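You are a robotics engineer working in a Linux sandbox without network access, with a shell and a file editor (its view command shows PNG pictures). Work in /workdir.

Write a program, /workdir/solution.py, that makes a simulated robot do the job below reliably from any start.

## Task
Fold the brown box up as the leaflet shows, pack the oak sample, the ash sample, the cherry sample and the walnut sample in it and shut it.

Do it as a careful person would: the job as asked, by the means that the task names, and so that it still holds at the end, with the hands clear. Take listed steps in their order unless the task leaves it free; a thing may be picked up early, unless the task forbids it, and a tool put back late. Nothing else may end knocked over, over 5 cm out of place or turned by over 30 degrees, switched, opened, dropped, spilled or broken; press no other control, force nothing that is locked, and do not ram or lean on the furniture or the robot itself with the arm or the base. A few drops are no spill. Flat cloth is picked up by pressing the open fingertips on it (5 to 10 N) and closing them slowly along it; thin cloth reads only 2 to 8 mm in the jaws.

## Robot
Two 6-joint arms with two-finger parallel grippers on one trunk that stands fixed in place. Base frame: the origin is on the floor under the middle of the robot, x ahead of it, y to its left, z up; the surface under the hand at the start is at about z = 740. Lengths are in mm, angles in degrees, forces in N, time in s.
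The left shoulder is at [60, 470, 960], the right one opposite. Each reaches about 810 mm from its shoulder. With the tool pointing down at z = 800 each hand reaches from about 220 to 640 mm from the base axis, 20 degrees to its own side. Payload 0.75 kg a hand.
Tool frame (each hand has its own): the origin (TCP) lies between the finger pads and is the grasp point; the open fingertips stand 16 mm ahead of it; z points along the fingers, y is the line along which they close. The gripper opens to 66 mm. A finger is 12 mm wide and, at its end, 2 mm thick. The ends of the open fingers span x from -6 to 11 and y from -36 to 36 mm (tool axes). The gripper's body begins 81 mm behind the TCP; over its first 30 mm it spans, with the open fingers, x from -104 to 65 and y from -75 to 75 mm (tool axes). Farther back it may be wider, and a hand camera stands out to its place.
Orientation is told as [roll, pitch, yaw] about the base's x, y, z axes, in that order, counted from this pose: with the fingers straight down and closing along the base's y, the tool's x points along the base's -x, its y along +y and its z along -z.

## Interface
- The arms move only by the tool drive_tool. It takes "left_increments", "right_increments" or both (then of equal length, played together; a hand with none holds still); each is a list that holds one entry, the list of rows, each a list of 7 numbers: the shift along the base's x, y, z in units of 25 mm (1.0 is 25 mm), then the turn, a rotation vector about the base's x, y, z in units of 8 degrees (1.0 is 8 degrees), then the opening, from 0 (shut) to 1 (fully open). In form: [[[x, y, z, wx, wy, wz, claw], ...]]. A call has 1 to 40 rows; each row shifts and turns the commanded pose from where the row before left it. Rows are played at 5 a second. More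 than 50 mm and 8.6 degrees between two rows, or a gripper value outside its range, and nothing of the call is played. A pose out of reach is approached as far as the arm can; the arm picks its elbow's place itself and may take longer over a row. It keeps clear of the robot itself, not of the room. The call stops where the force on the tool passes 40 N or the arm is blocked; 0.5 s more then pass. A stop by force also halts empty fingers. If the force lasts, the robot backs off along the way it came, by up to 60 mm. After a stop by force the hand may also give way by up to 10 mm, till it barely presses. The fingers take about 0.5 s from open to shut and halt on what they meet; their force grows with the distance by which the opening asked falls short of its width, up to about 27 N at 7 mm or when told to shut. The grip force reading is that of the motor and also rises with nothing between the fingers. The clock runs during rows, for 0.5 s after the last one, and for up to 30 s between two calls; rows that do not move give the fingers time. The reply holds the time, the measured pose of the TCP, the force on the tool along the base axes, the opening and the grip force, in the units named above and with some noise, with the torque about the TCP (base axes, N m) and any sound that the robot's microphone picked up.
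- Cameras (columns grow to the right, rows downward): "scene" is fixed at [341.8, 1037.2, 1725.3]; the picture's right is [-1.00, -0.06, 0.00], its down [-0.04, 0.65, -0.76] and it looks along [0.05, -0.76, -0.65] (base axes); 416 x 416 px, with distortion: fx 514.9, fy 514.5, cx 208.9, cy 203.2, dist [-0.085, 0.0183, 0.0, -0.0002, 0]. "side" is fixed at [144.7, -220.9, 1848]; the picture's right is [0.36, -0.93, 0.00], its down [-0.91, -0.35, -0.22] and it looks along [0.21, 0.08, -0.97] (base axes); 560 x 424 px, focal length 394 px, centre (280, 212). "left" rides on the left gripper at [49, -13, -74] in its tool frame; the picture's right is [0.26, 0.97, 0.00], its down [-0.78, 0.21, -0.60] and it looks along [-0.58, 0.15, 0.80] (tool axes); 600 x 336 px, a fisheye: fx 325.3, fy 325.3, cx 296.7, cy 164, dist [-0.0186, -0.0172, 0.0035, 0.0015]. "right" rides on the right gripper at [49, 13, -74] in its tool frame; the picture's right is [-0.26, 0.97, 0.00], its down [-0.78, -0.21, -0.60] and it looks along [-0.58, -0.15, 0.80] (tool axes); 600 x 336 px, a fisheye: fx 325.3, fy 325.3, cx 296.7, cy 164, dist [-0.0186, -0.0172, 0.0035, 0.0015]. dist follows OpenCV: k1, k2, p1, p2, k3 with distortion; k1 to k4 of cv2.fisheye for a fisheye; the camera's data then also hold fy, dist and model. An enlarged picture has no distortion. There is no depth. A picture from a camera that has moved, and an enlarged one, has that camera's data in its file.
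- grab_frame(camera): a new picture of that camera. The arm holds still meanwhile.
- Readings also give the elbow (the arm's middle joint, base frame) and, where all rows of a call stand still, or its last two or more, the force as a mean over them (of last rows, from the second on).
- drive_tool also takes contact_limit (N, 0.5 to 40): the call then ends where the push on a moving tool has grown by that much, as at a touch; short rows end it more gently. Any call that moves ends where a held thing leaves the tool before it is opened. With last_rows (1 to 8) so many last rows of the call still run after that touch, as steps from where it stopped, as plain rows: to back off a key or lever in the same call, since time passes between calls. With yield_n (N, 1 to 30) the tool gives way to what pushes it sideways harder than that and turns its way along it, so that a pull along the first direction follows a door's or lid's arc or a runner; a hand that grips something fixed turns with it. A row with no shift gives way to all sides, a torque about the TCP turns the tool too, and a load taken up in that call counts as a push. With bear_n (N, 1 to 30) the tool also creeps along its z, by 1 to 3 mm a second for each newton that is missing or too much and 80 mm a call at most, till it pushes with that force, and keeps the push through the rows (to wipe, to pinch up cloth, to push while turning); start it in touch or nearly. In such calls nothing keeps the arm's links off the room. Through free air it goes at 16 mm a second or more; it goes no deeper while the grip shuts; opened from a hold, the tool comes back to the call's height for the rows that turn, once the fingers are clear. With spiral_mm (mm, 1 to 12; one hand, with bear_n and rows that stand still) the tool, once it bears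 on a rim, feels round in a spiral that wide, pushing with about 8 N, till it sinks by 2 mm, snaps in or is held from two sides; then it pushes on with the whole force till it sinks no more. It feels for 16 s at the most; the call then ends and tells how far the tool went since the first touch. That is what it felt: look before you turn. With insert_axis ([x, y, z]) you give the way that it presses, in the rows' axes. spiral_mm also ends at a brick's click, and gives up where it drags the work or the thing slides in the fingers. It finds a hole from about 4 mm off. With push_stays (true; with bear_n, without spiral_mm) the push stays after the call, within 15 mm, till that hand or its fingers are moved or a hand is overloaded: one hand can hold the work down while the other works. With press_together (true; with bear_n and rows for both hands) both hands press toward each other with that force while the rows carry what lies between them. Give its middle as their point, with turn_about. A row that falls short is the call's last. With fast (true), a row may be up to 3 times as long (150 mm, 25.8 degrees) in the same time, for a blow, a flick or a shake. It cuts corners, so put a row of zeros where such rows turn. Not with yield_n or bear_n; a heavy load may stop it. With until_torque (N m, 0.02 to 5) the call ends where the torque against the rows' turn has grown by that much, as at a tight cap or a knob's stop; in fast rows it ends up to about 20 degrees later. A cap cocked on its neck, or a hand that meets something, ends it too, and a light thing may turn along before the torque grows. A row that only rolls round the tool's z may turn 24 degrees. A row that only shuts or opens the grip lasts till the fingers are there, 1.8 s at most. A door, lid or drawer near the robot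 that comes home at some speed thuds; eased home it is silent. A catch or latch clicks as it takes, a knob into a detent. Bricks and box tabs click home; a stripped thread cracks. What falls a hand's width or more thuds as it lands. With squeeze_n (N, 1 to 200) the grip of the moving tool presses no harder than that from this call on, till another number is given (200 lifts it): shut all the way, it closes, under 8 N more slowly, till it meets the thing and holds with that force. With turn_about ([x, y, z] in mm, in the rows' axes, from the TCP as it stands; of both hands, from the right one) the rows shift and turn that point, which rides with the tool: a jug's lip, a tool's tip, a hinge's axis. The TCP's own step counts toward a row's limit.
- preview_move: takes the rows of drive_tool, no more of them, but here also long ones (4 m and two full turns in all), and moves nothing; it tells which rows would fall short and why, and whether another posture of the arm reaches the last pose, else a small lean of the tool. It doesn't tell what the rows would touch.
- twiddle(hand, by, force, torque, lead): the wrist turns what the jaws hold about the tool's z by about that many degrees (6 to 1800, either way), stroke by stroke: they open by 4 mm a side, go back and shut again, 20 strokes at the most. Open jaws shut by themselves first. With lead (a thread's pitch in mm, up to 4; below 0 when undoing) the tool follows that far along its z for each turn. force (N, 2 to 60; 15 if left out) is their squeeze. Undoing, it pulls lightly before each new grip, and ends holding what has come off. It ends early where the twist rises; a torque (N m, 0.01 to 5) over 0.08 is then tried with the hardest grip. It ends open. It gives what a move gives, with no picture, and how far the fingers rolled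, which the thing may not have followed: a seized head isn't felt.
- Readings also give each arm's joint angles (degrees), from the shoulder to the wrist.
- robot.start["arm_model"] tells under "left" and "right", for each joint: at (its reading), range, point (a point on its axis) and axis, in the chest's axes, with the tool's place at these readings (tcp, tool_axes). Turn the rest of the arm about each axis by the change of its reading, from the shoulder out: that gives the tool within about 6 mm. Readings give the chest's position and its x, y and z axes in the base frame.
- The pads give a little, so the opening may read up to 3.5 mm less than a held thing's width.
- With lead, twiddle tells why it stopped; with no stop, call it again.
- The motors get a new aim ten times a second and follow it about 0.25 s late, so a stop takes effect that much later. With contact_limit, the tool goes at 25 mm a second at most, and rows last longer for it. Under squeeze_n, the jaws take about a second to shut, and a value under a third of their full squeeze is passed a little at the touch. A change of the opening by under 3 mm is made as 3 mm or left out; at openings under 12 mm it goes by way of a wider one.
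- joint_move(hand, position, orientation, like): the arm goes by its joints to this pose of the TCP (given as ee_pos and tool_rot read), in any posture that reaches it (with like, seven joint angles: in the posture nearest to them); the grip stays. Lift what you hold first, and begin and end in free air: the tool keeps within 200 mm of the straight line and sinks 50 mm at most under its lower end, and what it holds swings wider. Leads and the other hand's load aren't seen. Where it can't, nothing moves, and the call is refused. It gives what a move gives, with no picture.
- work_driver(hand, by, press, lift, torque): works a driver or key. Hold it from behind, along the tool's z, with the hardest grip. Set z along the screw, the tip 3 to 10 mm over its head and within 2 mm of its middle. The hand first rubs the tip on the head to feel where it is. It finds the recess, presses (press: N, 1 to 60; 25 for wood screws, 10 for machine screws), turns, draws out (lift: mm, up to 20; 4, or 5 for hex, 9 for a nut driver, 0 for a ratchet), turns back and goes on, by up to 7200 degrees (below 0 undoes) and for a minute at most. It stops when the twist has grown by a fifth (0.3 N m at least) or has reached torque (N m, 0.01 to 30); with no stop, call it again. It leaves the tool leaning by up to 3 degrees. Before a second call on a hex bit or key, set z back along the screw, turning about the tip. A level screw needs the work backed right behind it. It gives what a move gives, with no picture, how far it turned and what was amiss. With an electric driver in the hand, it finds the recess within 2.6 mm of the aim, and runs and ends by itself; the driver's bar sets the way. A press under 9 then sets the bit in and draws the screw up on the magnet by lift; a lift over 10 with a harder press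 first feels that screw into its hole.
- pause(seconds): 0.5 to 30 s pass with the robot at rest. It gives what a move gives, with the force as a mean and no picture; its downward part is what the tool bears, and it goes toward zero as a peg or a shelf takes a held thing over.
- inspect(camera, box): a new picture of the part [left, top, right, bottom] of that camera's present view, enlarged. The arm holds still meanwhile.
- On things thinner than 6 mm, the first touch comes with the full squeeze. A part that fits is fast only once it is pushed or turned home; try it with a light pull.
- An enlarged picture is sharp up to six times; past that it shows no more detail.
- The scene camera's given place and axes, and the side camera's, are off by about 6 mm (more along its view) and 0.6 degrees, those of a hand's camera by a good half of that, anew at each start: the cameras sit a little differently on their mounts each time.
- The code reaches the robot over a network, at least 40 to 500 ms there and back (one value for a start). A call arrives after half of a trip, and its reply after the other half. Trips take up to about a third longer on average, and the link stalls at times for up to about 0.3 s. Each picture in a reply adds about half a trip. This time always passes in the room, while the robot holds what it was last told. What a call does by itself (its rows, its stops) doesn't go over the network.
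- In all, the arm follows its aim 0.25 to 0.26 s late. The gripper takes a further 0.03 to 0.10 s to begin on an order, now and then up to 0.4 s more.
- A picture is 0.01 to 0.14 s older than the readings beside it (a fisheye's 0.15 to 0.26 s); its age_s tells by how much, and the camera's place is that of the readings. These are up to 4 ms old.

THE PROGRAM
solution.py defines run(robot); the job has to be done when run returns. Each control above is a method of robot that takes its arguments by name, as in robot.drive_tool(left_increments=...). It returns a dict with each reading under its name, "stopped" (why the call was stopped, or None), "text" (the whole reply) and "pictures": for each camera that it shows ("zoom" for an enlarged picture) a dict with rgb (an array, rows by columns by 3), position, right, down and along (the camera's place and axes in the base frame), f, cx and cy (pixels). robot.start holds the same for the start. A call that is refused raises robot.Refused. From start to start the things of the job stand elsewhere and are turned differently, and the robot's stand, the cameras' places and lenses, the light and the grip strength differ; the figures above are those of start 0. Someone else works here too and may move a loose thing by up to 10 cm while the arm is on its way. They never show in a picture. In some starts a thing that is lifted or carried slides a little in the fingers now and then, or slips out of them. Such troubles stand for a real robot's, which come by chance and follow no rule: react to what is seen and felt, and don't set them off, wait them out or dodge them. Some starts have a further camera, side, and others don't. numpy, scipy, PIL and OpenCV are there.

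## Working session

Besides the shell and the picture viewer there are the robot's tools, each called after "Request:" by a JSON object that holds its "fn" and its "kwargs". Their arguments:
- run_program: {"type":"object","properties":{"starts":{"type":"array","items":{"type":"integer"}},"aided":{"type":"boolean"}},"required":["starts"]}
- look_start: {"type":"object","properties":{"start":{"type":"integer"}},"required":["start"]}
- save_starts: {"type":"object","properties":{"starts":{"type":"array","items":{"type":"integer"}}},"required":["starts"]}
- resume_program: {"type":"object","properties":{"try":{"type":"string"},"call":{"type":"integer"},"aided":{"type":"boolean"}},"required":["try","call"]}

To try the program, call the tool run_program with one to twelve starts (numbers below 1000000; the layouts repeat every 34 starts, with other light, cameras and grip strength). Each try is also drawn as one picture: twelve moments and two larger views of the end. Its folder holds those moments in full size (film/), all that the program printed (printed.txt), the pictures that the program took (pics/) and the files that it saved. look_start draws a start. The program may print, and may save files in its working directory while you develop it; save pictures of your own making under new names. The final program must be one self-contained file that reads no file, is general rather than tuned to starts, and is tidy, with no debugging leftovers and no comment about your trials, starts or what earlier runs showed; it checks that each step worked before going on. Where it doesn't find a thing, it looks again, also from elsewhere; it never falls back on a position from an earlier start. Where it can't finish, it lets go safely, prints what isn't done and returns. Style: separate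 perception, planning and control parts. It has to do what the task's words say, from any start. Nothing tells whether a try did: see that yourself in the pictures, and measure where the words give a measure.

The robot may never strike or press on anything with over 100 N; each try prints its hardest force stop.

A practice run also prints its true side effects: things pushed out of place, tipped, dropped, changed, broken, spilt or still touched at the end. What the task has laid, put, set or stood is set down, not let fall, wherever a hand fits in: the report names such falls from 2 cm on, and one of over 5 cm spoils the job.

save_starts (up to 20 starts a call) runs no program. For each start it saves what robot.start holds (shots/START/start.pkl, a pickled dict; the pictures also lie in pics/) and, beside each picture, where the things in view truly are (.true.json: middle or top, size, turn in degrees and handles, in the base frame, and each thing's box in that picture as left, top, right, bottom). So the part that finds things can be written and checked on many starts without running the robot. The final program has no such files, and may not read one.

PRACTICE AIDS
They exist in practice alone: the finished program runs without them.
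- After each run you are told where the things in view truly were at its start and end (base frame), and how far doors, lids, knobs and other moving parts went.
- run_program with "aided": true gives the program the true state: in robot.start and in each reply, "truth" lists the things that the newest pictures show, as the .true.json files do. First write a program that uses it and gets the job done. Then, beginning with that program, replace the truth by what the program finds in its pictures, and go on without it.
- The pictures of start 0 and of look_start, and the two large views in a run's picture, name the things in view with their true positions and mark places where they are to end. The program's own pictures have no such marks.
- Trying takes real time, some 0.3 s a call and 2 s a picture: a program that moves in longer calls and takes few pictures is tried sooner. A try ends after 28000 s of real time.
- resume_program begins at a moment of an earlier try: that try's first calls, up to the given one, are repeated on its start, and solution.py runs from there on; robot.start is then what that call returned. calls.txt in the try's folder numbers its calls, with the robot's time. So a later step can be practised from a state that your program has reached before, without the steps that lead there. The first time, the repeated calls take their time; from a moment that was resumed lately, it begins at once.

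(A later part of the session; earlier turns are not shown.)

Request:
{"fn": "run_program", "kwargs": {"starts": [116,355,699,1075,1722,2641,3424,6859,11348,34028,170029,680030], "aided": true}}

```text
start 116: the program ran to its end; ended at 931 s after 421 calls; force stops 0; side effects: none; picture: runs/058_start116/film.png
truly, at the start (base frame, mm): brown box middle [419.0, -121.0, 741.0], turned 12.0 degrees; oak sample middle [430.0, 376.0, 750.0], turned -134.0 degrees; brown box inside top [419.0, -119.0, 743.0], turned 12.0 degrees; ash sample middle [352.0, -419.0, 750.0], turned 23.0 degrees; cherry sample middle [501.0, 247.0, 750.0], turned -27.0 degrees; walnut sample middle [526.0, -366.0, 750.0], turned 126.0 degrees; brown box left front ear middle [335.0, -259.0, 741.0], turned to -0.0 degrees (shut 90.0, open 0.0); brown box left side middle [310.0, -144.0, 741.0], turned to 0.0 degrees (shut 90.0, open 0.0); brown box front wall middle [444.0, -235.0, 741.0], turned to -0.0 degrees (shut 90.0, open 0.0); brown box wall top middle [449.0, -263.0, 741.0], turned to -0.0 degrees (shut 90.0, open 0.0); brown box inner wall middle [455.0, -290.0, 741.0], turned to 0.0 degrees (shut 90.0, open 0.0); brown box left lid wing middle [272.0, 84.0, 741.0], turned to 0.0 degrees (shut 90.0, open 0.0); brown box left back ear middle [286.0, -31.0, 741.0], turned to 0.0 degrees (shut 90.0, open 0.0); brown box lid middle [372.0, 102.0, 741.0], turned to 0.0 degrees (shut 90.0, open 0.0); brown box right front ear middle [553.0, -213.0, 741.0], turned to -0.0 degrees (shut 90.0, open 0.0); brown box right side middle [529.0, -98.0, 741.0], turned to 0.0 degrees (shut 90.0, open 0.0)
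truly, at the end (base frame, mm): brown box middle [396.0, -70.0, 741.0], turned 0.0 degrees; oak sample middle [428.0, -21.0, 753.0], turned 90.0 degrees; brown box inside top [396.0, -69.0, 743.0], turned 0.0 degrees; ash sample middle [428.0, -103.0, 753.0], turned 90.0 degrees; cherry sample middle [364.0, -18.0, 753.0], turned -90.0 degrees; walnut sample middle [366.0, -105.0, 753.0], turned -90.0 degrees; brown box wall top middle [396.0, -159.0, 792.0], turned to 90.0 degrees (shut 90.0, open 0.0); brown box lid flap middle [396.0, -151.0, 768.0], turned to 86.4 degrees (shut 90.0, open 0.0); brown box front wall middle [396.0, -162.0, 767.0], turned to 89.4 degrees (shut 90.0, open 0.0); brown box inner wall middle [396.0, -155.0, 767.0], turned to 89.2 degrees (shut 90.0, open 0.0); brown box lid middle [397.0, -63.0, 790.0], turned to 93.3 degrees (shut 90.0, open 0.0); brown box right lid wing middle [475.0, -67.0, 771.0], turned to 99.4 degrees (shut 90.0, open 0.0); brown box left lid wing middle [316.0, -66.0, 771.0], turned to 94.9 degrees (shut 90.0, open 0.0); brown box right side middle [483.0, -71.0, 767.0], turned to 89.4 degrees (shut 90.0, open 0.0); brown box left side middle [310.0, -70.0, 767.0], turned to 89.4 degrees (shut 90.0, open 0.0); brown box back wall middle [397.0, 22.0, 767.0], turned to 87.6 degrees (shut 90.0, open 0.0)
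truly, parts that move: brown box left front ear turns from 90 (shut) to 0 (open) degrees: -0 at the start, -30 to 140.1 on the way, 89.6 at the end; brown box left side turns from 90 (shut) to 0 (open) degrees: 0 at the start, 0 to 147.4 on the way, 89.4 at the end; brown box front wall turns from 90 (shut) to 0 (open) degrees: -0 at the start, -0.3 to 90.5 on the way, 89.4 at the end; brown box wall top turns from 90 (shut) to 0 (open) degrees: -0 at the start, -0 to 100.4 on the way, 90 at the end; brown box inner wall turns from 90 (shut) to 0 (open) degrees: 0 at the start, -0.2 to 106.7 on the way, 89.2 at the end; brown box left lid wing turns from 90 (shut) to 0 (open) degrees: 0 at the start, 0 to 164.7 on the way, 94.9 at the end; brown box left back ear turns from 90 (shut) to 0 (open) degrees: 0 at the start, -30 to 155.1 on the way, 89.5 at the end; brown box lid turns from 90 (shut) to 0 (open) degrees: 0 at the start, -0.8 to 93.3 on the way, 93.3 at the end

start 355: the program ran to its end; ended at 935 s after 436 calls; force stops 0; side effects: none; picture: runs/058_start355/film.png
truly, at the start (base frame, mm): brown box middle [390.0, -102.0, 741.0], turned 34.0 degrees; oak sample middle [505.0, 102.0, 750.0], turned 122.0 degrees; brown box inside top [389.0, -101.0, 743.0], turned 34.0 degrees; ash sample middle [361.0, -427.0, 750.0], turned -108.0 degrees; cherry sample middle [466.0, 262.0, 750.0], turned 76.0 degrees; walnut sample middle [464.0, -467.0, 750.0], turned 170.0 degrees; brown box back wall middle [325.0, -5.0, 741.0], turned to -0.0 degrees (shut 90.0, open 0.0); brown box right back ear middle [418.0, 56.0, 741.0], turned to 0.0 degrees (shut 90.0, open 0.0); brown box left front ear middle [362.0, -262.0, 741.0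], turned to -0.0 degrees (shut 90.0, open 0.0); brown box lid middle [263.0, 88.0, 741.0], turned to 0.0 degrees (shut 90.0, open 0.0); brown box right lid wing middle [346.0, 147.0, 741.0], turned to 0.0 degrees (shut 90.0, open 0.0); brown box right side middle [483.0, -40.0, 741.0], turned to 0.0 degrees (shut 90.0, open 0.0); brown box left back ear middle [233.0, -68.0, 741.0], turned to 0.0 degrees (shut 90.0, open 0.0); brown box inner wall middle [486.0, -246.0, 741.0], turned to 0.0 degrees (shut 90.0, open 0.0); brown box wall top middle [470.0, -223.0, 741.0], turned to -0.0 degrees (shut 90.0, open 0.0); brown box front wall middle [455.0, -199.0, 741.0], turned to -0.0 degrees (shut 90.0, open 0.0)
truly, at the end (base frame, mm): brown box middle [402.0, -79.0, 741.0], turned 3.0 degrees; oak sample middle [430.0, -30.0, 753.0], turned 94.0 degrees; brown box inside top [401.0, -78.0, 743.0], turned 3.0 degrees; ash sample middle [435.0, -108.0, 753.0], turned -87.0 degrees; cherry sample middle [367.0, -27.0, 753.0], turned 93.0 degrees; walnut sample middle [374.0, -116.0, 753.0], turned -88.0 degrees; brown box wall top middle [405.0, -168.0, 791.0], turned to 93.9 degrees (shut 90.0, open 0.0); brown box lid flap middle [405.0, -160.0, 770.0], turned to 87.0 degrees (shut 90.0, open 0.0); brown box front wall middle [406.0, -171.0, 767.0], turned to 89.5 degrees (shut 90.0, open 0.0); brown box inner wall middle [405.0, -164.0, 766.0], turned to 85.3 degrees (shut 90.0, open 0.0); brown box lid middle [401.0, -72.0, 791.0], turned to 92.6 degrees (shut 90.0, open 0.0); brown box right lid wing middle [480.0, -72.0, 772.0], turned to 98.4 degrees (shut 90.0, open 0.0); brown box left lid wing middle [320.0, -79.0, 772.0], turned to 92.0 degrees (shut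 90.0, open 0.0); brown box right side middle [488.0, -76.0, 767.0], turned to 89.7 degrees (shut 90.0, open 0.0); brown box left side middle [315.0, -83.0, 767.0], turned to 89.7 degrees (shut 90.0, open 0.0); brown box back wall middle [397.0, 13.0, 767.0], turned to 87.5 degrees (shut 90.0, open 0.0)
truly, parts that move: brown box back wall turns from 90 (shut) to 0 (open) degrees: -0 at the start, -0.2 to 90.5 on the way, 87.5 at the end; brown box right back ear turns from 90 (shut) to 0 (open) degrees: 0 at the start, -70.5 to 153.2 on the way, 89.4 at the end; brown box left front ear turns from 90 (shut) to 0 (open) degrees: -0 at the start, -17.1 to 142.1 on the way, 89.6 at the end; brown box lid turns from 90 (shut) to 0 (open) degrees: 0 at the start, -1.2 to 92.6 on the way, 92.6 at the end; brown box right lid wing turns from 90 (shut) to 0 (open) degrees: 0 at the start, -0.1 to 170.4 on the way, 98.4 at the end; brown box right side turns from 90 (shut) to 0 (open) degrees: 0 at the start, 0 to 158.6 on the way, 89.7 at the end; brown box left back ear turns from 90 (shut) to 0 (open) degrees: 0 at the start, -17.1 to 152.3 on the way, 89.4 at the end; brown box inner wall turns from 90 (shut) to 0 (open) degrees: 0 at the start, -0.1 to 113.6 on the way, 85.3 at the end

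start 699: the program ran to its end; ended at 916 s after 411 calls; force stops 0; side effects: none; picture: runs/058_start699/film.png
truly, at the start (base frame, mm): brown box middle [305.0, -5.0, 741.0], turned 7.0 degrees; oak sample middle [401.0, 526.0, 750.0], turned 88.0 degrees; brown box inside top [304.0, -4.0, 743.0], turned 7.0 degrees; ash sample middle [462.0, -395.0, 750.0], turned 28.0 degrees; cherry sample middle [517.0, 314.0, 750.0], turned 80.0 degrees; walnut sample middle [386.0, -243.0, 750.0], turned -167.0 degrees; brown box back wall middle [291.0, 111.0, 741.0], turned to -0.0 degrees (shut 90.0, open 0.0); brown box right back ear middle [402.0, 123.0, 741.0], turned to 0.0 degrees (shut 90.0, open 0.0); brown box lid middle [278.0, 221.0, 741.0], turned to 0.0 degrees (shut 90.0, open 0.0); brown box front wall middle [318.0, -121.0, 741.0], turned to -0.0 degrees (shut 90.0, open 0.0); brown box right lid wing middle [379.0, 237.0, 741.0], turned to 0.0 degrees (shut 90.0, open 0.0); brown box wall top middle [321.0, -149.0, 741.0], turned to -0.0 degrees (shut 90.0, open 0.0); brown box inner wall middle [325.0, -177.0, 741.0], turned to 0.0 degrees (shut 90.0, open 0.0); brown box right front ear middle [429.0, -109.0, 741.0], turned to -0.0 degrees (shut 90.0, open 0.0); brown box left back ear middle [180.0, 97.0, 741.0], turned to 0.0 degrees (shut 90.0, open 0.0); brown box right side middle [415.0, 8.0, 741.0], turned to 0.0 degrees (shut 90.0, open 0.0)
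truly, at the end (base frame, mm): brown box middle [397.0, -73.0, 741.0], turned -1.0 degrees; oak sample middle [427.0, -28.0, 753.0], turned -91.0 degrees; brown box inside top [397.0, -71.0, 743.0], turned -1.0 degrees; ash sample middle [424.0, -105.0, 753.0], turned 89.0 degrees; cherry sample middle [366.0, -22.0, 753.0], turned 89.0 degrees; walnut sample middle [364.0, -102.0, 753.0], turned -91.0 degrees; brown box wall top middle [395.0, -161.0, 792.0], turned to 89.1 degrees (shut 90.0, open 0.0); brown box lid flap middle [395.0, -153.0, 771.0], turned to 87.1 degrees (shut 90.0, open 0.0); brown box front wall middle [395.0, -164.0, 767.0], turned to 89.4 degrees (shut 90.0, open 0.0); brown box inner wall middle [395.0, -157.0, 767.0], turned to 90.1 degrees (shut 90.0, open 0.0); brown box lid middle [397.0, -65.0, 791.0], turned to 92.6 degrees (shut 90.0, open 0.0); brown box right lid wing middle [476.0, -71.0, 772.0], turned to 98.7 degrees (shut 90.0, open 0.0); brown box left lid wing middle [316.0, -67.0, 772.0], turned to 92.1 degrees (shut 90.0, open 0.0); brown box right side middle [484.0, -75.0, 767.0], turned to 89.3 degrees (shut 90.0, open 0.0); brown box left side middle [310.0, -71.0, 767.0], turned to 89.3 degrees (shut 90.0, open 0.0); brown box back wall middle [399.0, 20.0, 767.0], turned to 87.5 degrees (shut 90.0, open 0.0)
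truly, parts that move: brown box back wall turns from 90 (shut) to 0 (open) degrees: -0 at the start, -0.4 to 90.5 on the way, 87.5 at the end; brown box right back ear turns from 90 (shut) to 0 (open) degrees: 0 at the start, -25.2 to 151.9 on the way, 89.4 at the end; brown box lid turns from 90 (shut) to 0 (open) degrees: 0 at the start, -0.8 to 92.6 on the way, 92.6 at the end; brown box front wall turns from 90 (shut) to 0 (open) degrees: -0 at the start, -0.2 to 90.5 on the way, 89.4 at the end; brown box right lid wing turns from 90 (shut) to 0 (open) degrees: 0 at the start, 0 to 171 on the way, 98.7 at the end; brown box wall top turns from 90 (shut) to 0 (open) degrees: -0 at the start, -0 to 103.3 on the way, 89.1 at the end; brown box inner wall turns from 90 (shut) to 0 (open) degrees: 0 at the start, 0 to 106.2 on the way, 90.1 at the end; brown box right front ear turns from 90 (shut) to 0 (open) degrees: -0 at the start, -25.2 to 143.3 on the way, 89.6 at the end

start 1075: the program ran to its end; ended at 960 s after 444 calls; force stops 0; side effects: none; picture: runs/058_start1075/film.png
truly, at the start (base frame, mm): brown box middle [348.0, 35.0, 741.0], turned 37.0 degrees; oak sample middle [425.0, 321.0, 750.0], turned -89.0 degrees; brown box inside top [347.0, 36.0, 743.0], turned 37.0 degrees; ash sample middle [614.0, -209.0, 750.0], turned 74.0 degrees; cherry sample middle [422.0, 453.0, 750.0], turned -13.0 degrees; walnut sample middle [277.0, -235.0, 750.0], turned -31.0 degrees; brown box left front ear middle [329.0, -126.0, 741.0], turned to -0.0 degrees (shut 90.0, open 0.0); brown box right back ear middle [368.0, 194.0, 741.0], turned to 0.0 degrees (shut 90.0, open 0.0); brown box right lid wing middle [291.0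, 281.0, 741.0], turned to 0.0 degrees (shut 90.0, open 0.0); brown box left side middle [259.0, -32.0, 741.0], turned to 0.0 degrees (shut 90.0, open 0.0); brown box front wall middle [418.0, -59.0, 741.0], turned to -0.0 degrees (shut 90.0, open 0.0); brown box wall top middle [435.0, -82.0, 741.0], turned to -0.0 degrees (shut 90.0, open 0.0); brown box inner wall middle [452.0, -104.0, 741.0], turned to 0.0 degrees (shut 90.0, open 0.0); brown box right side middle [437.0, 101.0, 741.0], turned to 0.0 degrees (shut 90.0, open 0.0); brown box back wall middle [278.0, 128.0, 741.0], turned to -0.0 degrees (shut 90.0, open 0.0); brown box lid middle [211.0, 217.0, 741.0], turned to 0.0 degrees (shut 90.0, open 0.0)
truly, at the end (base frame, mm): brown box middle [397.0, -67.0, 741.0], turned 1.0 degrees; oak sample middle [425.0, -20.0, 753.0], turned -89.0 degrees; brown box inside top [397.0, -65.0, 743.0], turned 1.0 degrees; ash sample middle [430.0, -100.0, 753.0], turned 91.0 degrees; cherry sample middle [361.0, -21.0, 753.0], turned -89.0 degrees; walnut sample middle [366.0, -103.0, 753.0], turned 91.0 degrees; brown box wall top middle [398.0, -156.0, 792.0], turned to 88.7 degrees (shut 90.0, open 0.0); brown box lid flap middle [398.0, -147.0, 769.0], turned to 86.5 degrees (shut 90.0, open 0.0); brown box front wall middle [398.0, -159.0, 767.0], turned to 89.4 degrees (shut 90.0, open 0.0); brown box inner wall middle [398.0, -152.0, 767.0], turned to 90.5 degrees (shut 90.0, open 0.0); brown box lid middle [397.0, -60.0, 790.0], turned to 93.2 degrees (shut 90.0, open 0.0); brown box right lid wing middle [476.0, -62.0, 771.0], turned to 99.3 degrees (shut 90.0, open 0.0); brown box left lid wing middle [316.0, -64.0, 771.0], turned to 92.8 degrees (shut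 90.0, open 0.0); brown box right side middle [484.0, -66.0, 767.0], turned to 89.4 degrees (shut 90.0, open 0.0); brown box left side middle [310.0, -68.0, 767.0], turned to 89.4 degrees (shut 90.0, open 0.0); brown box back wall middle [396.0, 26.0, 767.0], turned to 87.5 degrees (shut 90.0, open 0.0)
truly, parts that move: brown box left front ear turns from 90 (shut) to 0 (open) degrees: -0 at the start, -27.9 to 138.8 on the way, 89.6 at the end; brown box right back ear turns from 90 (shut) to 0 (open) degrees: 0 at the start, -26.9 to 151.4 on the way, 89.4 at the end; brown box right lid wing turns from 90 (shut) to 0 (open) degrees: 0 at the start, -0.1 to 172 on the way, 99.3 at the end; brown box left side turns from 90 (shut) to 0 (open) degrees: 0 at the start, 0 to 146.6 on the way, 89.4 at the end; brown box front wall turns from 90 (shut) to 0 (open) degrees: -0 at the start, -0.3 to 90.5 on the way, 89.4 at the end; brown box wall top turns from 90 (shut) to 0 (open) degrees: -0 at the start, -0 to 97.6 on the way, 88.7 at the end; brown box inner wall turns from 90 (shut) to 0 (open) degrees: 0 at the start, 0 to 106.5 on the way, 90.5 at the end; brown box right side turns from 90 (shut) to 0 (open) degrees: 0 at the start, 0 to 146 on the way, 89.4 at the end

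start 1722: the program ran to its end; ended at 915 s after 418 calls; force stops 0; side effects: none; picture: runs/058_start1722/film.png
truly, at the start (base frame, mm): brown box middle [371.0, -104.0, 741.0], turned 26.0 degrees; oak sample middle [509.0, 161.0, 750.0], turned 95.0 degrees; brown box inside top [370.0, -103.0, 743.0], turned 26.0 degrees; ash sample middle [315.0, -425.0, 750.0], turned 21.0 degrees; cherry sample middle [439.0, 236.0, 750.0], turned -94.0 degrees; walnut sample middle [412.0, -473.0, 750.0], turned 107.0 degrees; brown box back wall middle [320.0, 1.0, 741.0], turned to -0.0 degrees (shut 90.0, open 0.0); brown box right back ear middle [421.0, 49.0, 741.0], turned to 0.0 degrees (shut 90.0, open 0.0); brown box lid middle [272.0, 101.0, 741.0], turned to 0.0 degrees (shut 90.0, open 0.0); brown box right lid wing middle [362.0, 148.0, 741.0], turned to 0.0 degrees (shut 90.0, open 0.0); brown box right side middle [471.0, -56.0, 741.0], turned to 0.0 degrees (shut 90.0, open 0.0); brown box left back ear middle [220.0, -48.0, 741.0], turned to 0.0 degrees (shut 90.0, open 0.0); brown box left lid wing middle [179.0, 60.0, 741.0], turned to 0.0 degrees (shut 90.0, open 0.0); brown box inner wall middle [446.0, -260.0, 741.0], turned to 0.0 degrees (shut 90.0, open 0.0); brown box wall top middle [434.0, -235.0, 741.0], turned to -0.0 degrees (shut 90.0, open 0.0); brown box left front ear middle [321.0, -259.0, 741.0], turned to -0.0 degrees (shut 90.0, open 0.0)
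truly, at the end (base frame, mm): brown box middle [398.0, -66.0, 741.0], turned 2.0 degrees; oak sample middle [426.0, -17.0, 753.0], turned 92.0 degrees; brown box inside top [398.0, -65.0, 743.0], turned 2.0 degrees; ash sample middle [430.0, -97.0, 753.0], turned -87.0 degrees; cherry sample middle [365.0, -21.0, 753.0], turned -87.0 degrees; walnut sample middle [369.0, -99.0, 753.0], turned -88.0 degrees; brown box wall top middle [401.0, -155.0, 792.0], turned to 90.3 degrees (shut 90.0, open 0.0); brown box lid flap middle [401.0, -147.0, 771.0], turned to 87.1 degrees (shut 90.0, open 0.0); brown box front wall middle [401.0, -158.0, 767.0], turned to 89.4 degrees (shut 90.0, open 0.0); brown box inner wall middle [401.0, -151.0, 767.0], turned to 88.9 degrees (shut 90.0, open 0.0); brown box lid middle [398.0, -59.0, 791.0], turned to 92.6 degrees (shut 90.0, open 0.0); brown box right lid wing middle [477.0, -60.0, 772.0], turned to 99.1 degrees (shut 90.0, open 0.0); brown box left lid wing middle [317.0, -66.0, 772.0], turned to 94.0 degrees (shut 90.0, open 0.0); brown box left side middle [311.0, -70.0, 767.0], turned to 89.3 degrees (shut 90.0, open 0.0); brown box right side middle [485.0, -63.0, 767.0], turned to 89.3 degrees (shut 90.0, open 0.0); brown box back wall middle [395.0, 26.0, 767.0], turned to 87.5 degrees (shut 90.0, open 0.0)
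truly, parts that move: brown box back wall turns from 90 (shut) to 0 (open) degrees: -0 at the start, -0.2 to 90.5 on the way, 87.5 at the end; brown box right back ear turns from 90 (shut) to 0 (open) degrees: 0 at the start, -56.3 to 152.8 on the way, 89.4 at the end; brown box lid turns from 90 (shut) to 0 (open) degrees: 0 at the start, -1.1 to 92.6 on the way, 92.6 at the end; brown box right lid wing turns from 90 (shut) to 0 (open) degrees: 0 at the start, 0 to 172 on the way, 99.1 at the end; brown box right side turns from 90 (shut) to 0 (open) degrees: 0 at the start, 0 to 154.4 on the way, 89.3 at the end; brown box left back ear turns from 90 (shut) to 0 (open) degrees: 0 at the start, -44.7 to 149 on the way, 89.4 at the end; brown box left lid wing turns from 90 (shut) to 0 (open) degrees: 0 at the start, 0 to 163.2 on the way, 94 at the end; brown box inner wall turns from 90 (shut) to 0 (open) degrees: 0 at the start, 0 to 108.8 on the way, 88.9 at the end

start 2641: the program ran to its end; ended at 880 s after 417 calls; force stops 0; side effects: none; picture: runs/058_start2641/film.png
truly, at the start (base frame, mm): brown box middle [393.0, -3.0, 741.0], turned 21.0 degrees; oak sample middle [568.0, 213.0, 750.0], turned 174.0 degrees; brown box inside top [392.0, -2.0, 743.0], turned 21.0 degrees; ash sample middle [603.0, -230.0, 750.0], turned -170.0 degrees; cherry sample middle [547.0, 346.0, 750.0], turned -14.0 degrees; walnut sample middle [449.0, -476.0, 750.0], turned 105.0 degrees; brown box back wall middle [352.0, 106.0, 741.0], turned to -0.0 degrees (shut 90.0, open 0.0); brown box lid middle [312.0, 211.0, 741.0], turned to 0.0 degrees (shut 90.0, open 0.0); brown box left front ear middle [330.0, -152.0, 741.0], turned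 to -0.0 degrees (shut 90.0, open 0.0); brown box left lid wing middle [216.0, 178.0, 741.0], turned to 0.0 degrees (shut 90.0, open 0.0); brown box left back ear middle [248.0, 66.0, 741.0], turned to 0.0 degrees (shut 90.0, open 0.0); brown box right lid wing middle [406.0, 249.0, 741.0], turned to 0.0 degrees (shut 90.0, open 0.0); brown box inner wall middle [454.0, -165.0, 741.0], turned to 0.0 degrees (shut 90.0, open 0.0); brown box right back ear middle [456.0, 145.0, 741.0], turned to 0.0 degrees (shut 90.0, open 0.0); brown box wall top middle [444.0, -139.0, 741.0], turned to -0.0 degrees (shut 90.0, open 0.0); brown box front wall middle [434.0, -112.0, 741.0], turned to -0.0 degrees (shut 90.0, open 0.0)
truly, at the end (base frame, mm): brown box middle [407.0, -69.0, 741.0], turned 1.0 degrees; oak sample middle [433.0, -20.0, 753.0], turned 92.0 degrees; brown box inside top [407.0, -67.0, 743.0], turned 1.0 degrees; ash sample middle [437.0, -103.0, 753.0], turned -89.0 degrees; cherry sample middle [373.0, -23.0, 753.0], turned -88.0 degrees; walnut sample middle [375.0, -104.0, 753.0], turned -89.0 degrees; brown box wall top middle [408.0, -157.0, 792.0], turned to 86.5 degrees (shut 90.0, open 0.0); brown box lid flap middle [408.0, -149.0, 771.0], turned to 87.2 degrees (shut 90.0, open 0.0); brown box inner wall middle [408.0, -154.0, 767.0], turned to 92.6 degrees (shut 90.0, open 0.0); brown box front wall middle [408.0, -161.0, 767.0], turned to 89.4 degrees (shut 90.0, open 0.0); brown box left front ear middle [351.0, -158.0, 767.0], turned to 89.6 degrees (shut 90.0, open 0.0); brown box lid middle [407.0, -62.0, 791.0], turned to 92.5 degrees (shut 90.0, open 0.0); brown box right lid wing middle [486.0, -64.0, 772.0], turned to 99.1 degrees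 (shut 90.0, open 0.0); brown box left lid wing middle [325.0, -66.0, 772.0], turned to 89.8 degrees (shut 90.0, open 0.0); brown box left side middle [320.0, -70.0, 767.0], turned to 89.3 degrees (shut 90.0, open 0.0); brown box right side middle [494.0, -68.0, 767.0], turned to 89.3 degrees (shut 90.0, open 0.0)
truly, parts that move: brown box back wall turns from 90 (shut) to 0 (open) degrees: -0 at the start, -0.3 to 90.5 on the way, 87.5 at the end; brown box lid turns from 90 (shut) to 0 (open) degrees: 0 at the start, -1.1 to 92.5 on the way, 92.5 at the end; brown box left front ear turns from 90 (shut) to 0 (open) degrees: -0 at the start, -25.2 to 140.9 on the way, 89.6 at the end; brown box left lid wing turns from 90 (shut) to 0 (open) degrees: 0 at the start, 0 to 156.2 on the way, 89.8 at the end; brown box left back ear turns from 90 (shut) to 0 (open) degrees: 0 at the start, -25.1 to 151.7 on the way, 89.4 at the end; brown box right lid wing turns from 90 (shut) to 0 (open) degrees: 0 at the start, 0 to 171.8 on the way, 99.1 at the end; brown box inner wall turns from 90 (shut) to 0 (open) degrees: 0 at the start, 0 to 112.6 on the way, 92.6 at the end; brown box right back ear turns from 90 (shut) to 0 (open) degrees: 0 at the start, -29.6 to 152 on the way, 89.4 at the end

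start 3424: the program ran to its end; ended at 996 s after 468 calls; force stops 0; side effects: none; picture: runs/058_start3424/film.png
truly, at the start (base frame, mm): brown box middle [278.0, -26.0, 741.0], turned 21.0 degrees; oak sample middle [391.0, 287.0, 750.0], turned 174.0 degrees; brown box inside top [278.0, -24.0, 743.0], turned 21.0 degrees; ash sample middle [391.0, -287.0, 750.0], turned 38.0 degrees; cherry sample middle [391.0, 395.0, 750.0], turned -99.0 degrees; walnut sample middle [509.0, -309.0, 750.0], turned -69.0 degrees; brown box right back ear middle [342.0, 122.0, 741.0], turned to 0.0 degrees (shut 90.0, open 0.0); brown box right lid wing middle [292.0, 227.0, 741.0], turned to 0.0 degrees (shut 90.0, open 0.0); brown box right side middle [383.0, 14.0, 741.0], turned to 0.0 degrees (shut 90.0, open 0.0); brown box back wall middle [237.0, 83.0, 741.0], turned to -0.0 degrees (shut 90.0, open 0.0); brown box wall top middle [330.0, -162.0, 741.0], turned to -0.0 degrees (shut 90.0, open 0.0); brown box front wall middle [320.0, -135.0, 741.0], turned to -0.0 degrees (shut 90.0, open 0.0); brown box inner wall middle [340.0, -188.0, 741.0], turned to -0.0 degrees (shut 90.0, open 0.0); brown box lid middle [198.0, 188.0, 741.0], turned to -0.0 degrees (shut 90.0, open 0.0); brown box left front ear middle [216.0, -175.0, 741.0], turned to -0.0 degrees (shut 90.0, open 0.0); brown box right front ear middle [424.0, -96.0, 741.0], turned to -0.0 degrees (shut 90.0, open 0.0)
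truly, at the end (base frame, mm): brown box middle [396.0, -67.0, 741.0], turned -2.0 degrees; oak sample middle [430.0, -20.0, 753.0], turned 88.0 degrees; brown box inside top [396.0, -65.0, 743.0], turned -2.0 degrees; ash sample middle [426.0, -101.0, 753.0], turned 88.0 degrees; cherry sample middle [368.0, -18.0, 753.0], turned -92.0 degrees; walnut sample middle [365.0, -99.0, 753.0], turned 88.0 degrees; brown box wall top middle [393.0, -155.0, 792.0], turned to 86.4 degrees (shut 90.0, open 0.0); brown box lid flap middle [393.0, -147.0, 770.0], turned to 86.9 degrees (shut 90.0, open 0.0); brown box inner wall middle [393.0, -151.0, 767.0], turned to 92.8 degrees (shut 90.0, open 0.0); brown box front wall middle [393.0, -159.0, 767.0], turned to 89.4 degrees (shut 90.0, open 0.0); brown box lid middle [396.0, -60.0, 791.0], turned to 92.7 degrees (shut 90.0, open 0.0); brown box right lid wing middle [475.0, -66.0, 772.0], turned to 99.0 degrees (shut 90.0, open 0.0); brown box left lid wing middle [314.0, -60.0, 772.0], turned to 87.8 degrees (shut 90.0, open 0.0); brown box right side middle [483.0, -70.0, 767.0], turned to 89.3 degrees (shut 90.0, open 0.0); brown box left side middle [309.0, -64.0, 767.0], turned to 89.3 degrees (shut 90.0, open 0.0); brown box back wall middle [399.0, 26.0, 767.0], turned to 87.5 degrees (shut 90.0, open 0.0)
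truly, parts that move: brown box right back ear turns from 90 (shut) to 0 (open) degrees: 0 at the start, -27.9 to 148 on the way, 89.4 at the end; brown box right lid wing turns from 90 (shut) to 0 (open) degrees: 0 at the start, -0.4 to 172 on the way, 99 at the end; brown box right side turns from 90 (shut) to 0 (open) degrees: 0 at the start, 0 to 146.9 on the way, 89.3 at the end; brown box back wall turns from 90 (shut) to 0 (open) degrees: -0 at the start, -0.5 to 90.5 on the way, 87.5 at the end; brown box wall top turns from 90 (shut) to 0 (open) degrees: -0 at the start, -0 to 98.6 on the way, 86.4 at the end; brown box front wall turns from 90 (shut) to 0 (open) degrees: -0 at the start, -0.2 to 90.5 on the way, 89.4 at the end; brown box inner wall turns from 90 (shut) to 0 (open) degrees: -0 at the start, -0 to 110.6 on the way, 92.8 at the end; brown box lid turns from 90 (shut) to 0 (open) degrees: -0 at the start, -1 to 92.7 on the way, 92.7 at the end

start 6859: the program ran to its end; ended at 1246 s after 525 calls; force stops 0; side effects: sample box lid is still touched; picture: runs/058_start6859/film.png
truly, at the start (base frame, mm): brown box middle [416.0, -16.0, 741.0], turned 17.0 degrees; oak sample middle [333.0, 480.0, 750.0], turned 0.0 degrees; brown box inside top [416.0, -14.0, 743.0], turned 17.0 degrees; ash sample middle [303.0, -265.0, 750.0], turned -170.0 degrees; cherry sample middle [604.0, 325.0, 750.0], turned 67.0 degrees; walnut sample middle [489.0, -319.0, 750.0], turned 105.0 degrees; brown box left front ear middle [344.0, -161.0, 741.0], turned to -0.0 degrees (shut 90.0, open 0.0); brown box wall top middle [458.0, -155.0, 741.0], turned to -0.0 degrees (shut 90.0, open 0.0); brown box front wall middle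 [450.0, -128.0, 741.0], turned to -0.0 degrees (shut 90.0, open 0.0); brown box inner wall middle [467.0, -182.0, 741.0], turned to 0.0 degrees (shut 90.0, open 0.0); brown box left side middle [310.0, -48.0, 741.0], turned to 0.0 degrees (shut 90.0, open 0.0); brown box lid middle [350.0, 203.0, 741.0], turned to 0.0 degrees (shut 90.0, open 0.0); brown box right lid wing middle [447.0, 235.0, 741.0], turned to 0.0 degrees (shut 90.0, open 0.0); brown box right front ear middle [557.0, -96.0, 741.0], turned to -0.0 degrees (shut 90.0, open 0.0); brown box lid flap middle [320.0, 305.0, 741.0], turned to 0.0 degrees (shut 90.0, open 0.0); brown box back wall middle [383.0, 96.0, 741.0], turned to -0.0 degrees (shut 90.0, open 0.0)
truly, at the end (base frame, mm): brown box middle [414.0, -118.0, 741.0], turned 3.0 degrees; oak sample middle [446.0, -83.0, 753.0], turned -88.0 degrees; brown box inside top [414.0, -116.0, 743.0], turned 3.0 degrees; ash sample middle [446.0, -150.0, 753.0], turned -88.0 degrees; cherry sample middle [381.0, -85.0, 753.0], turned -86.0 degrees; walnut sample middle [382.0, -152.0, 753.0], turned 94.0 degrees; brown box lid middle [410.0, -49.0, 860.0], turned to 59.2 degrees (shut 90.0, open 0.0); brown box back wall middle [408.0, -15.0, 764.0], turned to 62.5 degrees (shut 90.0, open 0.0); brown box left lid wing middle [328.0, -72.0, 852.0], turned to 85.4 degrees (shut 90.0, open 0.0); brown box left back ear middle [350.0, -33.0, 767.0], turned to 89.2 degrees (shut 90.0, open 0.0); brown box wall top middle [419.0, -207.0, 792.0], turned to 85.9 degrees (shut 90.0, open 0.0); brown box right lid wing middle [492.0, -63.0, 852.0], turned to 93.9 degrees (shut 90.0, open 0.0); brown box right back ear middle [468.0, -27.0, 767.0],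 turned to 89.6 degrees (shut 90.0, open 0.0); brown box front wall middle [419.0, -210.0, 767.0], turned to 89.4 degrees (shut 90.0, open 0.0); brown box inner wall middle [418.0, -203.0, 767.0], turned to 93.2 degrees (shut 90.0, open 0.0); brown box lid flap middle [413.0, -112.0, 943.0], turned to 28.0 degrees (shut 90.0, open 0.0)
truly, parts that move: brown box left front ear turns from 90 (shut) to 0 (open) degrees: -0 at the start, -29.8 to 142 on the way, 89.6 at the end; brown box wall top turns from 90 (shut) to 0 (open) degrees: -0 at the start, -0 to 100.5 on the way, 85.9 at the end; brown box front wall turns from 90 (shut) to 0 (open) degrees: -0 at the start, -0.2 to 90.6 on the way, 89.4 at the end; brown box inner wall turns from 90 (shut) to 0 (open) degrees: 0 at the start, -0.1 to 110.3 on the way, 93.2 at the end; brown box left side turns from 90 (shut) to 0 (open) degrees: 0 at the start, 0 to 147.3 on the way, 89 at the end; brown box lid turns from 90 (shut) to 0 (open) degrees: 0 at the start, -0.7 to 90.1 on the way, 59.2 at the end; brown box right lid wing turns from 90 (shut) to 0 (open) degrees: 0 at the start, 0 to 166.2 on the way, 93.9 at the end; brown box right front ear turns from 90 (shut) to 0 (open) degrees: -0 at the start, -27.9 to 145.5 on the way, 89.6 at the end

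start 11348: the program ran to its end; ended at 908 s after 414 calls; force stops 0; side effects: none; picture: runs/058_start11348/film.png
truly, at the start (base frame, mm): brown box middle [336.0, -14.0, 741.0], turned 28.0 degrees; oak sample middle [389.0, 420.0, 750.0], turned -113.0 degrees; brown box inside top [336.0, -13.0, 743.0], turned 28.0 degrees; ash sample middle [401.0, -345.0, 750.0], turned 4.0 degrees; cherry sample middle [426.0, 293.0, 750.0], turned -124.0 degrees; walnut sample middle [609.0, -286.0, 750.0], turned -19.0 degrees; brown box right back ear middle [379.0, 141.0, 741.0], turned to 0.0 degrees (shut 90.0, open 0.0); brown box right lid wing middle [316.0, 238.0, 741.0], turned to 0.0 degrees (shut 90.0, open 0.0); brown box back wall middle [281.0, 89.0, 741.0], turned to -0.0 degrees (shut 90.0, open 0.0); brown box lid middle [228.0, 187.0, 741.0], turned to 0.0 degrees (shut 90.0, open 0.0); brown box right side middle [435.0, 39.0, 741.0], turned to 0.0 degrees (shut 90.0, open 0.0); brown box lid flap middle [177.0, 281.0, 741.0], turned to 0.0 degrees (shut 90.0, open 0.0); brown box left side middle [238.0, -67.0, 741.0], turned to 0.0 degrees (shut 90.0, open 0.0); brown box left front ear middle [294.0, -170.0, 741.0], turned to -0.0 degrees (shut 90.0, open 0.0); brown box left lid wing middle [137.0, 142.0, 741.0], turned to 0.0 degrees (shut 90.0, open 0.0); brown box left back ear middle [183.0, 36.0, 741.0], turned to 0.0 degrees (shut 90.0, open 0.0)
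truly, at the end (base frame, mm): brown box middle [400.0, -73.0, 741.0], turned 0.0 degrees; oak sample middle [428.0, -25.0, 753.0], turned 91.0 degrees; brown box inside top [400.0, -72.0, 743.0], turned 0.0 degrees; ash sample middle [432.0, -106.0, 753.0], turned 91.0 degrees; cherry sample middle [367.0, -26.0, 753.0], turned 91.0 degrees; walnut sample middle [367.0, -106.0, 753.0], turned 91.0 degrees; brown box wall top middle [401.0, -162.0, 792.0], turned to 89.2 degrees (shut 90.0, open 0.0); brown box lid flap middle [401.0, -154.0, 771.0], turned to 87.2 degrees (shut 90.0, open 0.0); brown box front wall middle [401.0, -165.0, 767.0], turned to 89.4 degrees (shut 90.0, open 0.0); brown box inner wall middle [401.0, -158.0, 767.0], turned to 90.0 degrees (shut 90.0, open 0.0); brown box lid middle [400.0, -66.0, 792.0], turned to 92.4 degrees (shut 90.0, open 0.0); brown box right lid wing middle [479.0, -69.0, 772.0], turned to 99.4 degrees (shut 90.0, open 0.0); brown box left lid wing middle [319.0, -70.0, 772.0], turned to 91.8 degrees (shut 90.0, open 0.0); brown box right side middle [487.0, -73.0, 767.0], turned to 89.2 degrees (shut 90.0, open 0.0); brown box left side middle [313.0, -74.0, 767.0], turned to 89.2 degrees (shut 90.0, open 0.0); brown box back wall middle [399.0, 19.0, 767.0], turned to 87.5 degrees (shut 90.0, open 0.0)
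truly, parts that move: brown box right back ear turns from 90 (shut) to 0 (open) degrees: 0 at the start, -27.9 to 148.7 on the way, 89.4 at the end; brown box right lid wing turns from 90 (shut) to 0 (open) degrees: 0 at the start, -0.1 to 172 on the way, 99.4 at the end; brown box back wall turns from 90 (shut) to 0 (open) degrees: -0 at the start, -0.2 to 90.5 on the way, 87.5 at the end; brown box lid turns from 90 (shut) to 0 (open) degrees: 0 at the start, -1.1 to 92.4 on the way, 92.4 at the end; brown box right side turns from 90 (shut) to 0 (open) degrees: 0 at the start, 0 to 146.8 on the way, 89.2 at the end; brown box lid flap turns from 90 (shut) to 0 (open) degrees: 0 at the start, 0 to 106.6 on the way, 87.2 at the end; brown box left side turns from 90 (shut) to 0 (open) degrees: 0 at the start, 0 to 143.8 on the way, 89.2 at the end; brown box left front ear turns from 90 (shut) to 0 (open) degrees: -0 at the start, -20.9 to 138.8 on the way, 89.6 at the end

start 34028: the program ran to its end; ended at 896 s after 417 calls; force stops 0; side effects: none; picture: runs/058_start34028/film.png
truly, at the start (base frame, mm): brown box middle [392.0, 13.0, 741.0], turned 17.0 degrees; oak sample middle [385.0, 514.0, 750.0], turned 37.0 degrees; brown box inside top [392.0, 15.0, 743.0], turned 17.0 degrees; ash sample middle [534.0, -277.0, 750.0], turned -180.0 degrees; cherry sample middle [556.0, 391.0, 750.0], turned -18.0 degrees; walnut sample middle [650.0, -356.0, 750.0], turned -76.0 degrees; brown box right lid wing middle [423.0, 264.0, 741.0], turned to 0.0 degrees (shut 90.0, open 0.0); brown box lid middle [326.0, 232.0, 741.0], turned to 0.0 degrees (shut 90.0, open 0.0); brown box right back ear middle [466.0, 157.0, 741.0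], turned to 0.0 degrees (shut 90.0, open 0.0); brown box back wall middle [359.0, 125.0, 741.0], turned to -0.0 degrees (shut 90.0, open 0.0); brown box lid flap middle [295.0, 334.0, 741.0], turned to 0.0 degrees (shut 90.0, open 0.0); brown box left front ear middle [320.0, -131.0, 741.0], turned to -0.0 degrees (shut 90.0, open 0.0); brown box front wall middle [426.0, -98.0, 741.0], turned to -0.0 degrees (shut 90.0, open 0.0); brown box wall top middle [434.0, -126.0, 741.0], turned to -0.0 degrees (shut 90.0, open 0.0); brown box left side middle [286.0, -19.0, 741.0], turned to 0.0 degrees (shut 90.0, open 0.0); brown box left lid wing middle [228.0, 206.0, 741.0], turned to 0.0 degrees (shut 90.0, open 0.0)
truly, at the end (base frame, mm): brown box middle [405.0, -66.0, 741.0], turned 1.0 degrees; oak sample middle [434.0, -20.0, 753.0], turned -90.0 degrees; brown box inside top [405.0, -64.0, 743.0], turned 1.0 degrees; ash sample middle [436.0, -99.0, 753.0], turned -89.0 degrees; cherry sample middle [372.0, -19.0, 753.0], turned -89.0 degrees; walnut sample middle [374.0, -100.0, 753.0], turned -89.0 degrees; brown box wall top middle [407.0, -154.0, 792.0], turned to 89.6 degrees (shut 90.0, open 0.0); brown box lid flap middle [407.0, -146.0, 771.0], turned to 87.1 degrees (shut 90.0, open 0.0); brown box front wall middle [407.0, -158.0, 767.0], turned to 89.4 degrees (shut 90.0, open 0.0); brown box inner wall middle [407.0, -151.0, 767.0], turned to 89.6 degrees (shut 90.0, open 0.0); brown box lid middle [405.0, -59.0, 791.0], turned to 92.6 degrees (shut 90.0, open 0.0); brown box right lid wing middle [484.0, -61.0, 772.0], turned to 99.7 degrees (shut 90.0, open 0.0); brown box left lid wing middle [324.0, -63.0, 772.0], turned to 92.9 degrees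 (shut 90.0, open 0.0); brown box right side middle [492.0, -64.0, 767.0], turned to 89.3 degrees (shut 90.0, open 0.0); brown box left side middle [318.0, -67.0, 767.0], turned to 89.3 degrees (shut 90.0, open 0.0); brown box back wall middle [404.0, 27.0, 767.0], turned to 87.5 degrees (shut 90.0, open 0.0)
truly, parts that move: brown box right lid wing turns from 90 (shut) to 0 (open) degrees: 0 at the start, 0 to 172 on the way, 99.7 at the end; brown box lid turns from 90 (shut) to 0 (open) degrees: 0 at the start, -0.8 to 92.6 on the way, 92.6 at the end; brown box right back ear turns from 90 (shut) to 0 (open) degrees: 0 at the start, -70.9 to 149.3 on the way, 89.4 at the end; brown box back wall turns from 90 (shut) to 0 (open) degrees: -0 at the start, -0.2 to 90.5 on the way, 87.5 at the end; brown box lid flap turns from 90 (shut) to 0 (open) degrees: 0 at the start, 0 to 108.7 on the way, 87.1 at the end; brown box left front ear turns from 90 (shut) to 0 (open) degrees: -0 at the start, -26.1 to 140.6 on the way, 89.6 at the end; brown box front wall turns from 90 (shut) to 0 (open) degrees: -0 at the start, -0.2 to 90.5 on the way, 89.4 at the end; brown box wall top turns from 90 (shut) to 0 (open) degrees: -0 at the start, -0 to 108.2 on the way, 89.6 at the end

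start 170029: the program ran to its end; ended at 938 s after 422 calls; force stops 0; side effects: none; picture: runs/058_start170029/film.png
truly, at the start (base frame, mm): brown box middle [303.0, -35.0, 741.0], turned 14.0 degrees; oak sample middle [498.0, 356.0, 750.0], turned 4.0 degrees; brown box inside top [302.0, -34.0, 743.0], turned 14.0 degrees; ash sample middle [338.0, -299.0, 750.0], turned -54.0 degrees; cherry sample middle [474.0, 227.0, 750.0], turned -148.0 degrees; walnut sample middle [429.0, -270.0, 750.0], turned -65.0 degrees; brown box inner wall middle [346.0, -203.0, 741.0], turned to 0.0 degrees (shut 90.0, open 0.0); brown box wall top middle [339.0, -176.0, 741.0], turned to -0.0 degrees (shut 90.0, open 0.0); brown box right front ear middle [440.0, -121.0, 741.0], turned to -0.0 degrees (shut 90.0, open 0.0); brown box front wall middle [332.0, -148.0, 741.0], turned to -0.0 degrees (shut 90.0, open 0.0); brown box right back ear middle [382.0, 105.0, 741.0], turned to 0.0 degrees (shut 90.0, open 0.0); brown box right lid wing middle [343.0, 214.0, 741.0], turned to 0.0 degrees (shut 90.0, open 0.0); brown box back wall middle [274.0, 78.0, 741.0], turned to -0.0 degrees (shut 90.0, open 0.0); brown box lid middle [246.0, 186.0, 741.0], turned to 0.0 degrees (shut 90.0, open 0.0); brown box left front ear middle [224.0, -177.0, 741.0], turned to -0.0 degrees (shut 90.0, open 0.0); brown box right side middle [411.0, -8.0, 741.0], turned to 0.0 degrees (shut 90.0, open 0.0)
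truly, at the end (base frame, mm): brown box middle [395.0, -65.0, 741.0], turned 1.0 degrees; oak sample middle [423.0, -14.0, 753.0], turned -88.0 degrees; brown box inside top [395.0, -63.0, 743.0], turned 1.0 degrees; ash sample middle [426.0, -99.0, 753.0], turned 92.0 degrees; cherry sample middle [362.0, -15.0, 753.0], turned 92.0 degrees; walnut sample middle [363.0, -99.0, 753.0], turned -88.0 degrees; brown box wall top middle [397.0, -153.0, 791.0], turned to 91.1 degrees (shut 90.0, open 0.0); brown box lid flap middle [397.0, -145.0, 770.0], turned to 86.9 degrees (shut 90.0, open 0.0); brown box front wall middle [397.0, -157.0, 767.0], turned to 89.4 degrees (shut 90.0, open 0.0); brown box inner wall middle [397.0, -149.0, 767.0], turned to 88.1 degrees (shut 90.0, open 0.0); brown box lid middle [395.0, -58.0, 791.0], turned to 92.7 degrees (shut 90.0, open 0.0); brown box right lid wing middle [474.0, -59.0, 772.0], turned to 99.3 degrees (shut 90.0, open 0.0); brown box right side middle [482.0, -63.0, 767.0], turned to 89.3 degrees (shut 90.0, open 0.0); brown box left lid wing middle [314.0, -63.0, 772.0], turned to 90.8 degrees (shut 90.0, open 0.0); brown box left side middle [309.0, -67.0, 767.0], turned to 89.3 degrees (shut 90.0, open 0.0); brown box back wall middle [394.0, 28.0, 767.0], turned to 87.5 degrees (shut 90.0, open 0.0)
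truly, parts that move: brown box inner wall turns from 90 (shut) to 0 (open) degrees: 0 at the start, 0 to 111.8 on the way, 88.1 at the end; brown box wall top turns from 90 (shut) to 0 (open) degrees: -0 at the start, -0 to 103.3 on the way, 91.1 at the end; brown box right front ear turns from 90 (shut) to 0 (open) degrees: -0 at the start, -34.8 to 148.2 on the way, 89.6 at the end; brown box front wall turns from 90 (shut) to 0 (open) degrees: -0 at the start, -0.3 to 90.5 on the way, 89.4 at the end; brown box right back ear turns from 90 (shut) to 0 (open) degrees: 0 at the start, -34.7 to 148.6 on the way, 89.4 at the end; brown box right lid wing turns from 90 (shut) to 0 (open) degrees: 0 at the start, 0 to 172 on the way, 99.3 at the end; brown box back wall turns from 90 (shut) to 0 (open) degrees: -0 at the start, -0.3 to 90.5 on the way, 87.5 at the end; brown box lid turns from 90 (shut) to 0 (open) degrees: 0 at the start, -0.9 to 92.7 on the way, 92.7 at the end

start 680030: the program ran to its end; ended at 938 s after 403 calls; force stops 0; side effects: none; picture: runs/058_start680030/film.png
truly, at the start (base frame, mm): brown box middle [450.0, -118.0, 741.0], turned 33.0 degrees; oak sample middle [619.0, 347.0, 750.0], turned -23.0 degrees; brown box inside top [449.0, -117.0, 743.0], turned 33.0 degrees; ash sample middle [535.0, -373.0, 750.0], turned 34.0 degrees; cherry sample middle [312.0, 320.0, 750.0], turned 72.0 degrees; walnut sample middle [412.0, -495.0, 750.0], turned 19.0 degrees; brown box left side middle [357.0, -179.0, 741.0], turned to 0.0 degrees (shut 90.0, open 0.0); brown box lid middle [326.0, 74.0, 741.0], turned to 0.0 degrees (shut 90.0, open 0.0); brown box left front ear middle [421.0, -277.0, 741.0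], turned to -0.0 degrees (shut 90.0, open 0.0); brown box right lid wing middle [410.0, 131.0, 741.0], turned to 0.0 degrees (shut 90.0, open 0.0); brown box back wall middle [387.0, -20.0, 741.0], turned to -0.0 degrees (shut 90.0, open 0.0); brown box left back ear middle [294.0, -81.0, 741.0], turned to 0.0 degrees (shut 90.0, open 0.0); brown box front wall middle [514.0, -216.0, 741.0], turned to -0.0 degrees (shut 90.0, open 0.0); brown box left lid wing middle [239.0, 21.0, 741.0], turned to 0.0 degrees (shut 90.0, open 0.0); brown box lid flap middle [268.0, 163.0, 741.0], turned to 0.0 degrees (shut 90.0, open 0.0); brown box right back ear middle [481.0, 40.0, 741.0], turned to 0.0 degrees (shut 90.0, open 0.0)
truly, at the end (base frame, mm): brown box middle [402.0, -66.0, 741.0], turned 2.0 degrees; oak sample middle [431.0, -18.0, 753.0], turned -87.0 degrees; brown box inside top [402.0, -64.0, 743.0], turned 2.0 degrees; ash sample middle [433.0, -97.0, 753.0], turned 92.0 degrees; cherry sample middle [368.0, -21.0, 753.0], turned 92.0 degrees; walnut sample middle [372.0, -97.0, 753.0], turned 92.0 degrees; brown box wall top middle [405.0, -155.0, 792.0], turned to 90.2 degrees (shut 90.0, open 0.0); brown box lid flap middle [405.0, -146.0, 770.0], turned to 86.9 degrees (shut 90.0, open 0.0); brown box front wall middle [405.0, -158.0, 767.0], turned to 89.4 degrees (shut 90.0, open 0.0); brown box inner wall middle [405.0, -151.0, 767.0], turned to 89.0 degrees (shut 90.0, open 0.0); brown box left front ear middle [348.0, -156.0, 767.0], turned to 89.6 degrees (shut 90.0, open 0.0); brown box lid middle [402.0, -59.0, 791.0], turned to 92.7 degrees (shut 90.0, open 0.0); brown box right lid wing middle [481.0, -60.0, 772.0], turned to 99.4 degrees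 (shut 90.0, open 0.0); brown box left lid wing middle [321.0, -65.0, 772.0], turned to 93.2 degrees (shut 90.0, open 0.0); brown box left side middle [316.0, -69.0, 767.0], turned to 89.3 degrees (shut 90.0, open 0.0); brown box right side middle [489.0, -63.0, 767.0], turned to 89.4 degrees (shut 90.0, open 0.0)
truly, parts that move: brown box left side turns from 90 (shut) to 0 (open) degrees: 0 at the start, 0 to 147.3 on the way, 89.3 at the end; brown box lid turns from 90 (shut) to 0 (open) degrees: 0 at the start, -1 to 92.7 on the way, 92.7 at the end; brown box left front ear turns from 90 (shut) to 0 (open) degrees: -0 at the start, -29.8 to 142.9 on the way, 89.6 at the end; brown box right lid wing turns from 90 (shut) to 0 (open) degrees: 0 at the start, 0 to 172 on the way, 99.4 at the end; brown box back wall turns from 90 (shut) to 0 (open) degrees: -0 at the start, -0.2 to 90.5 on the way, 87.5 at the end; brown box left back ear turns from 90 (shut) to 0 (open) degrees: 0 at the start, -29.8 to 154.6 on the way, 89.4 at the end; brown box front wall turns from 90 (shut) to 0 (open) degrees: -0 at the start, -0.2 to 90.5 on the way, 89.4 at the end; brown box left lid wing turns from 90 (shut) to 0 (open) degrees: 0 at the start, 0 to 161.7 on the way, 93.2 at the end
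```

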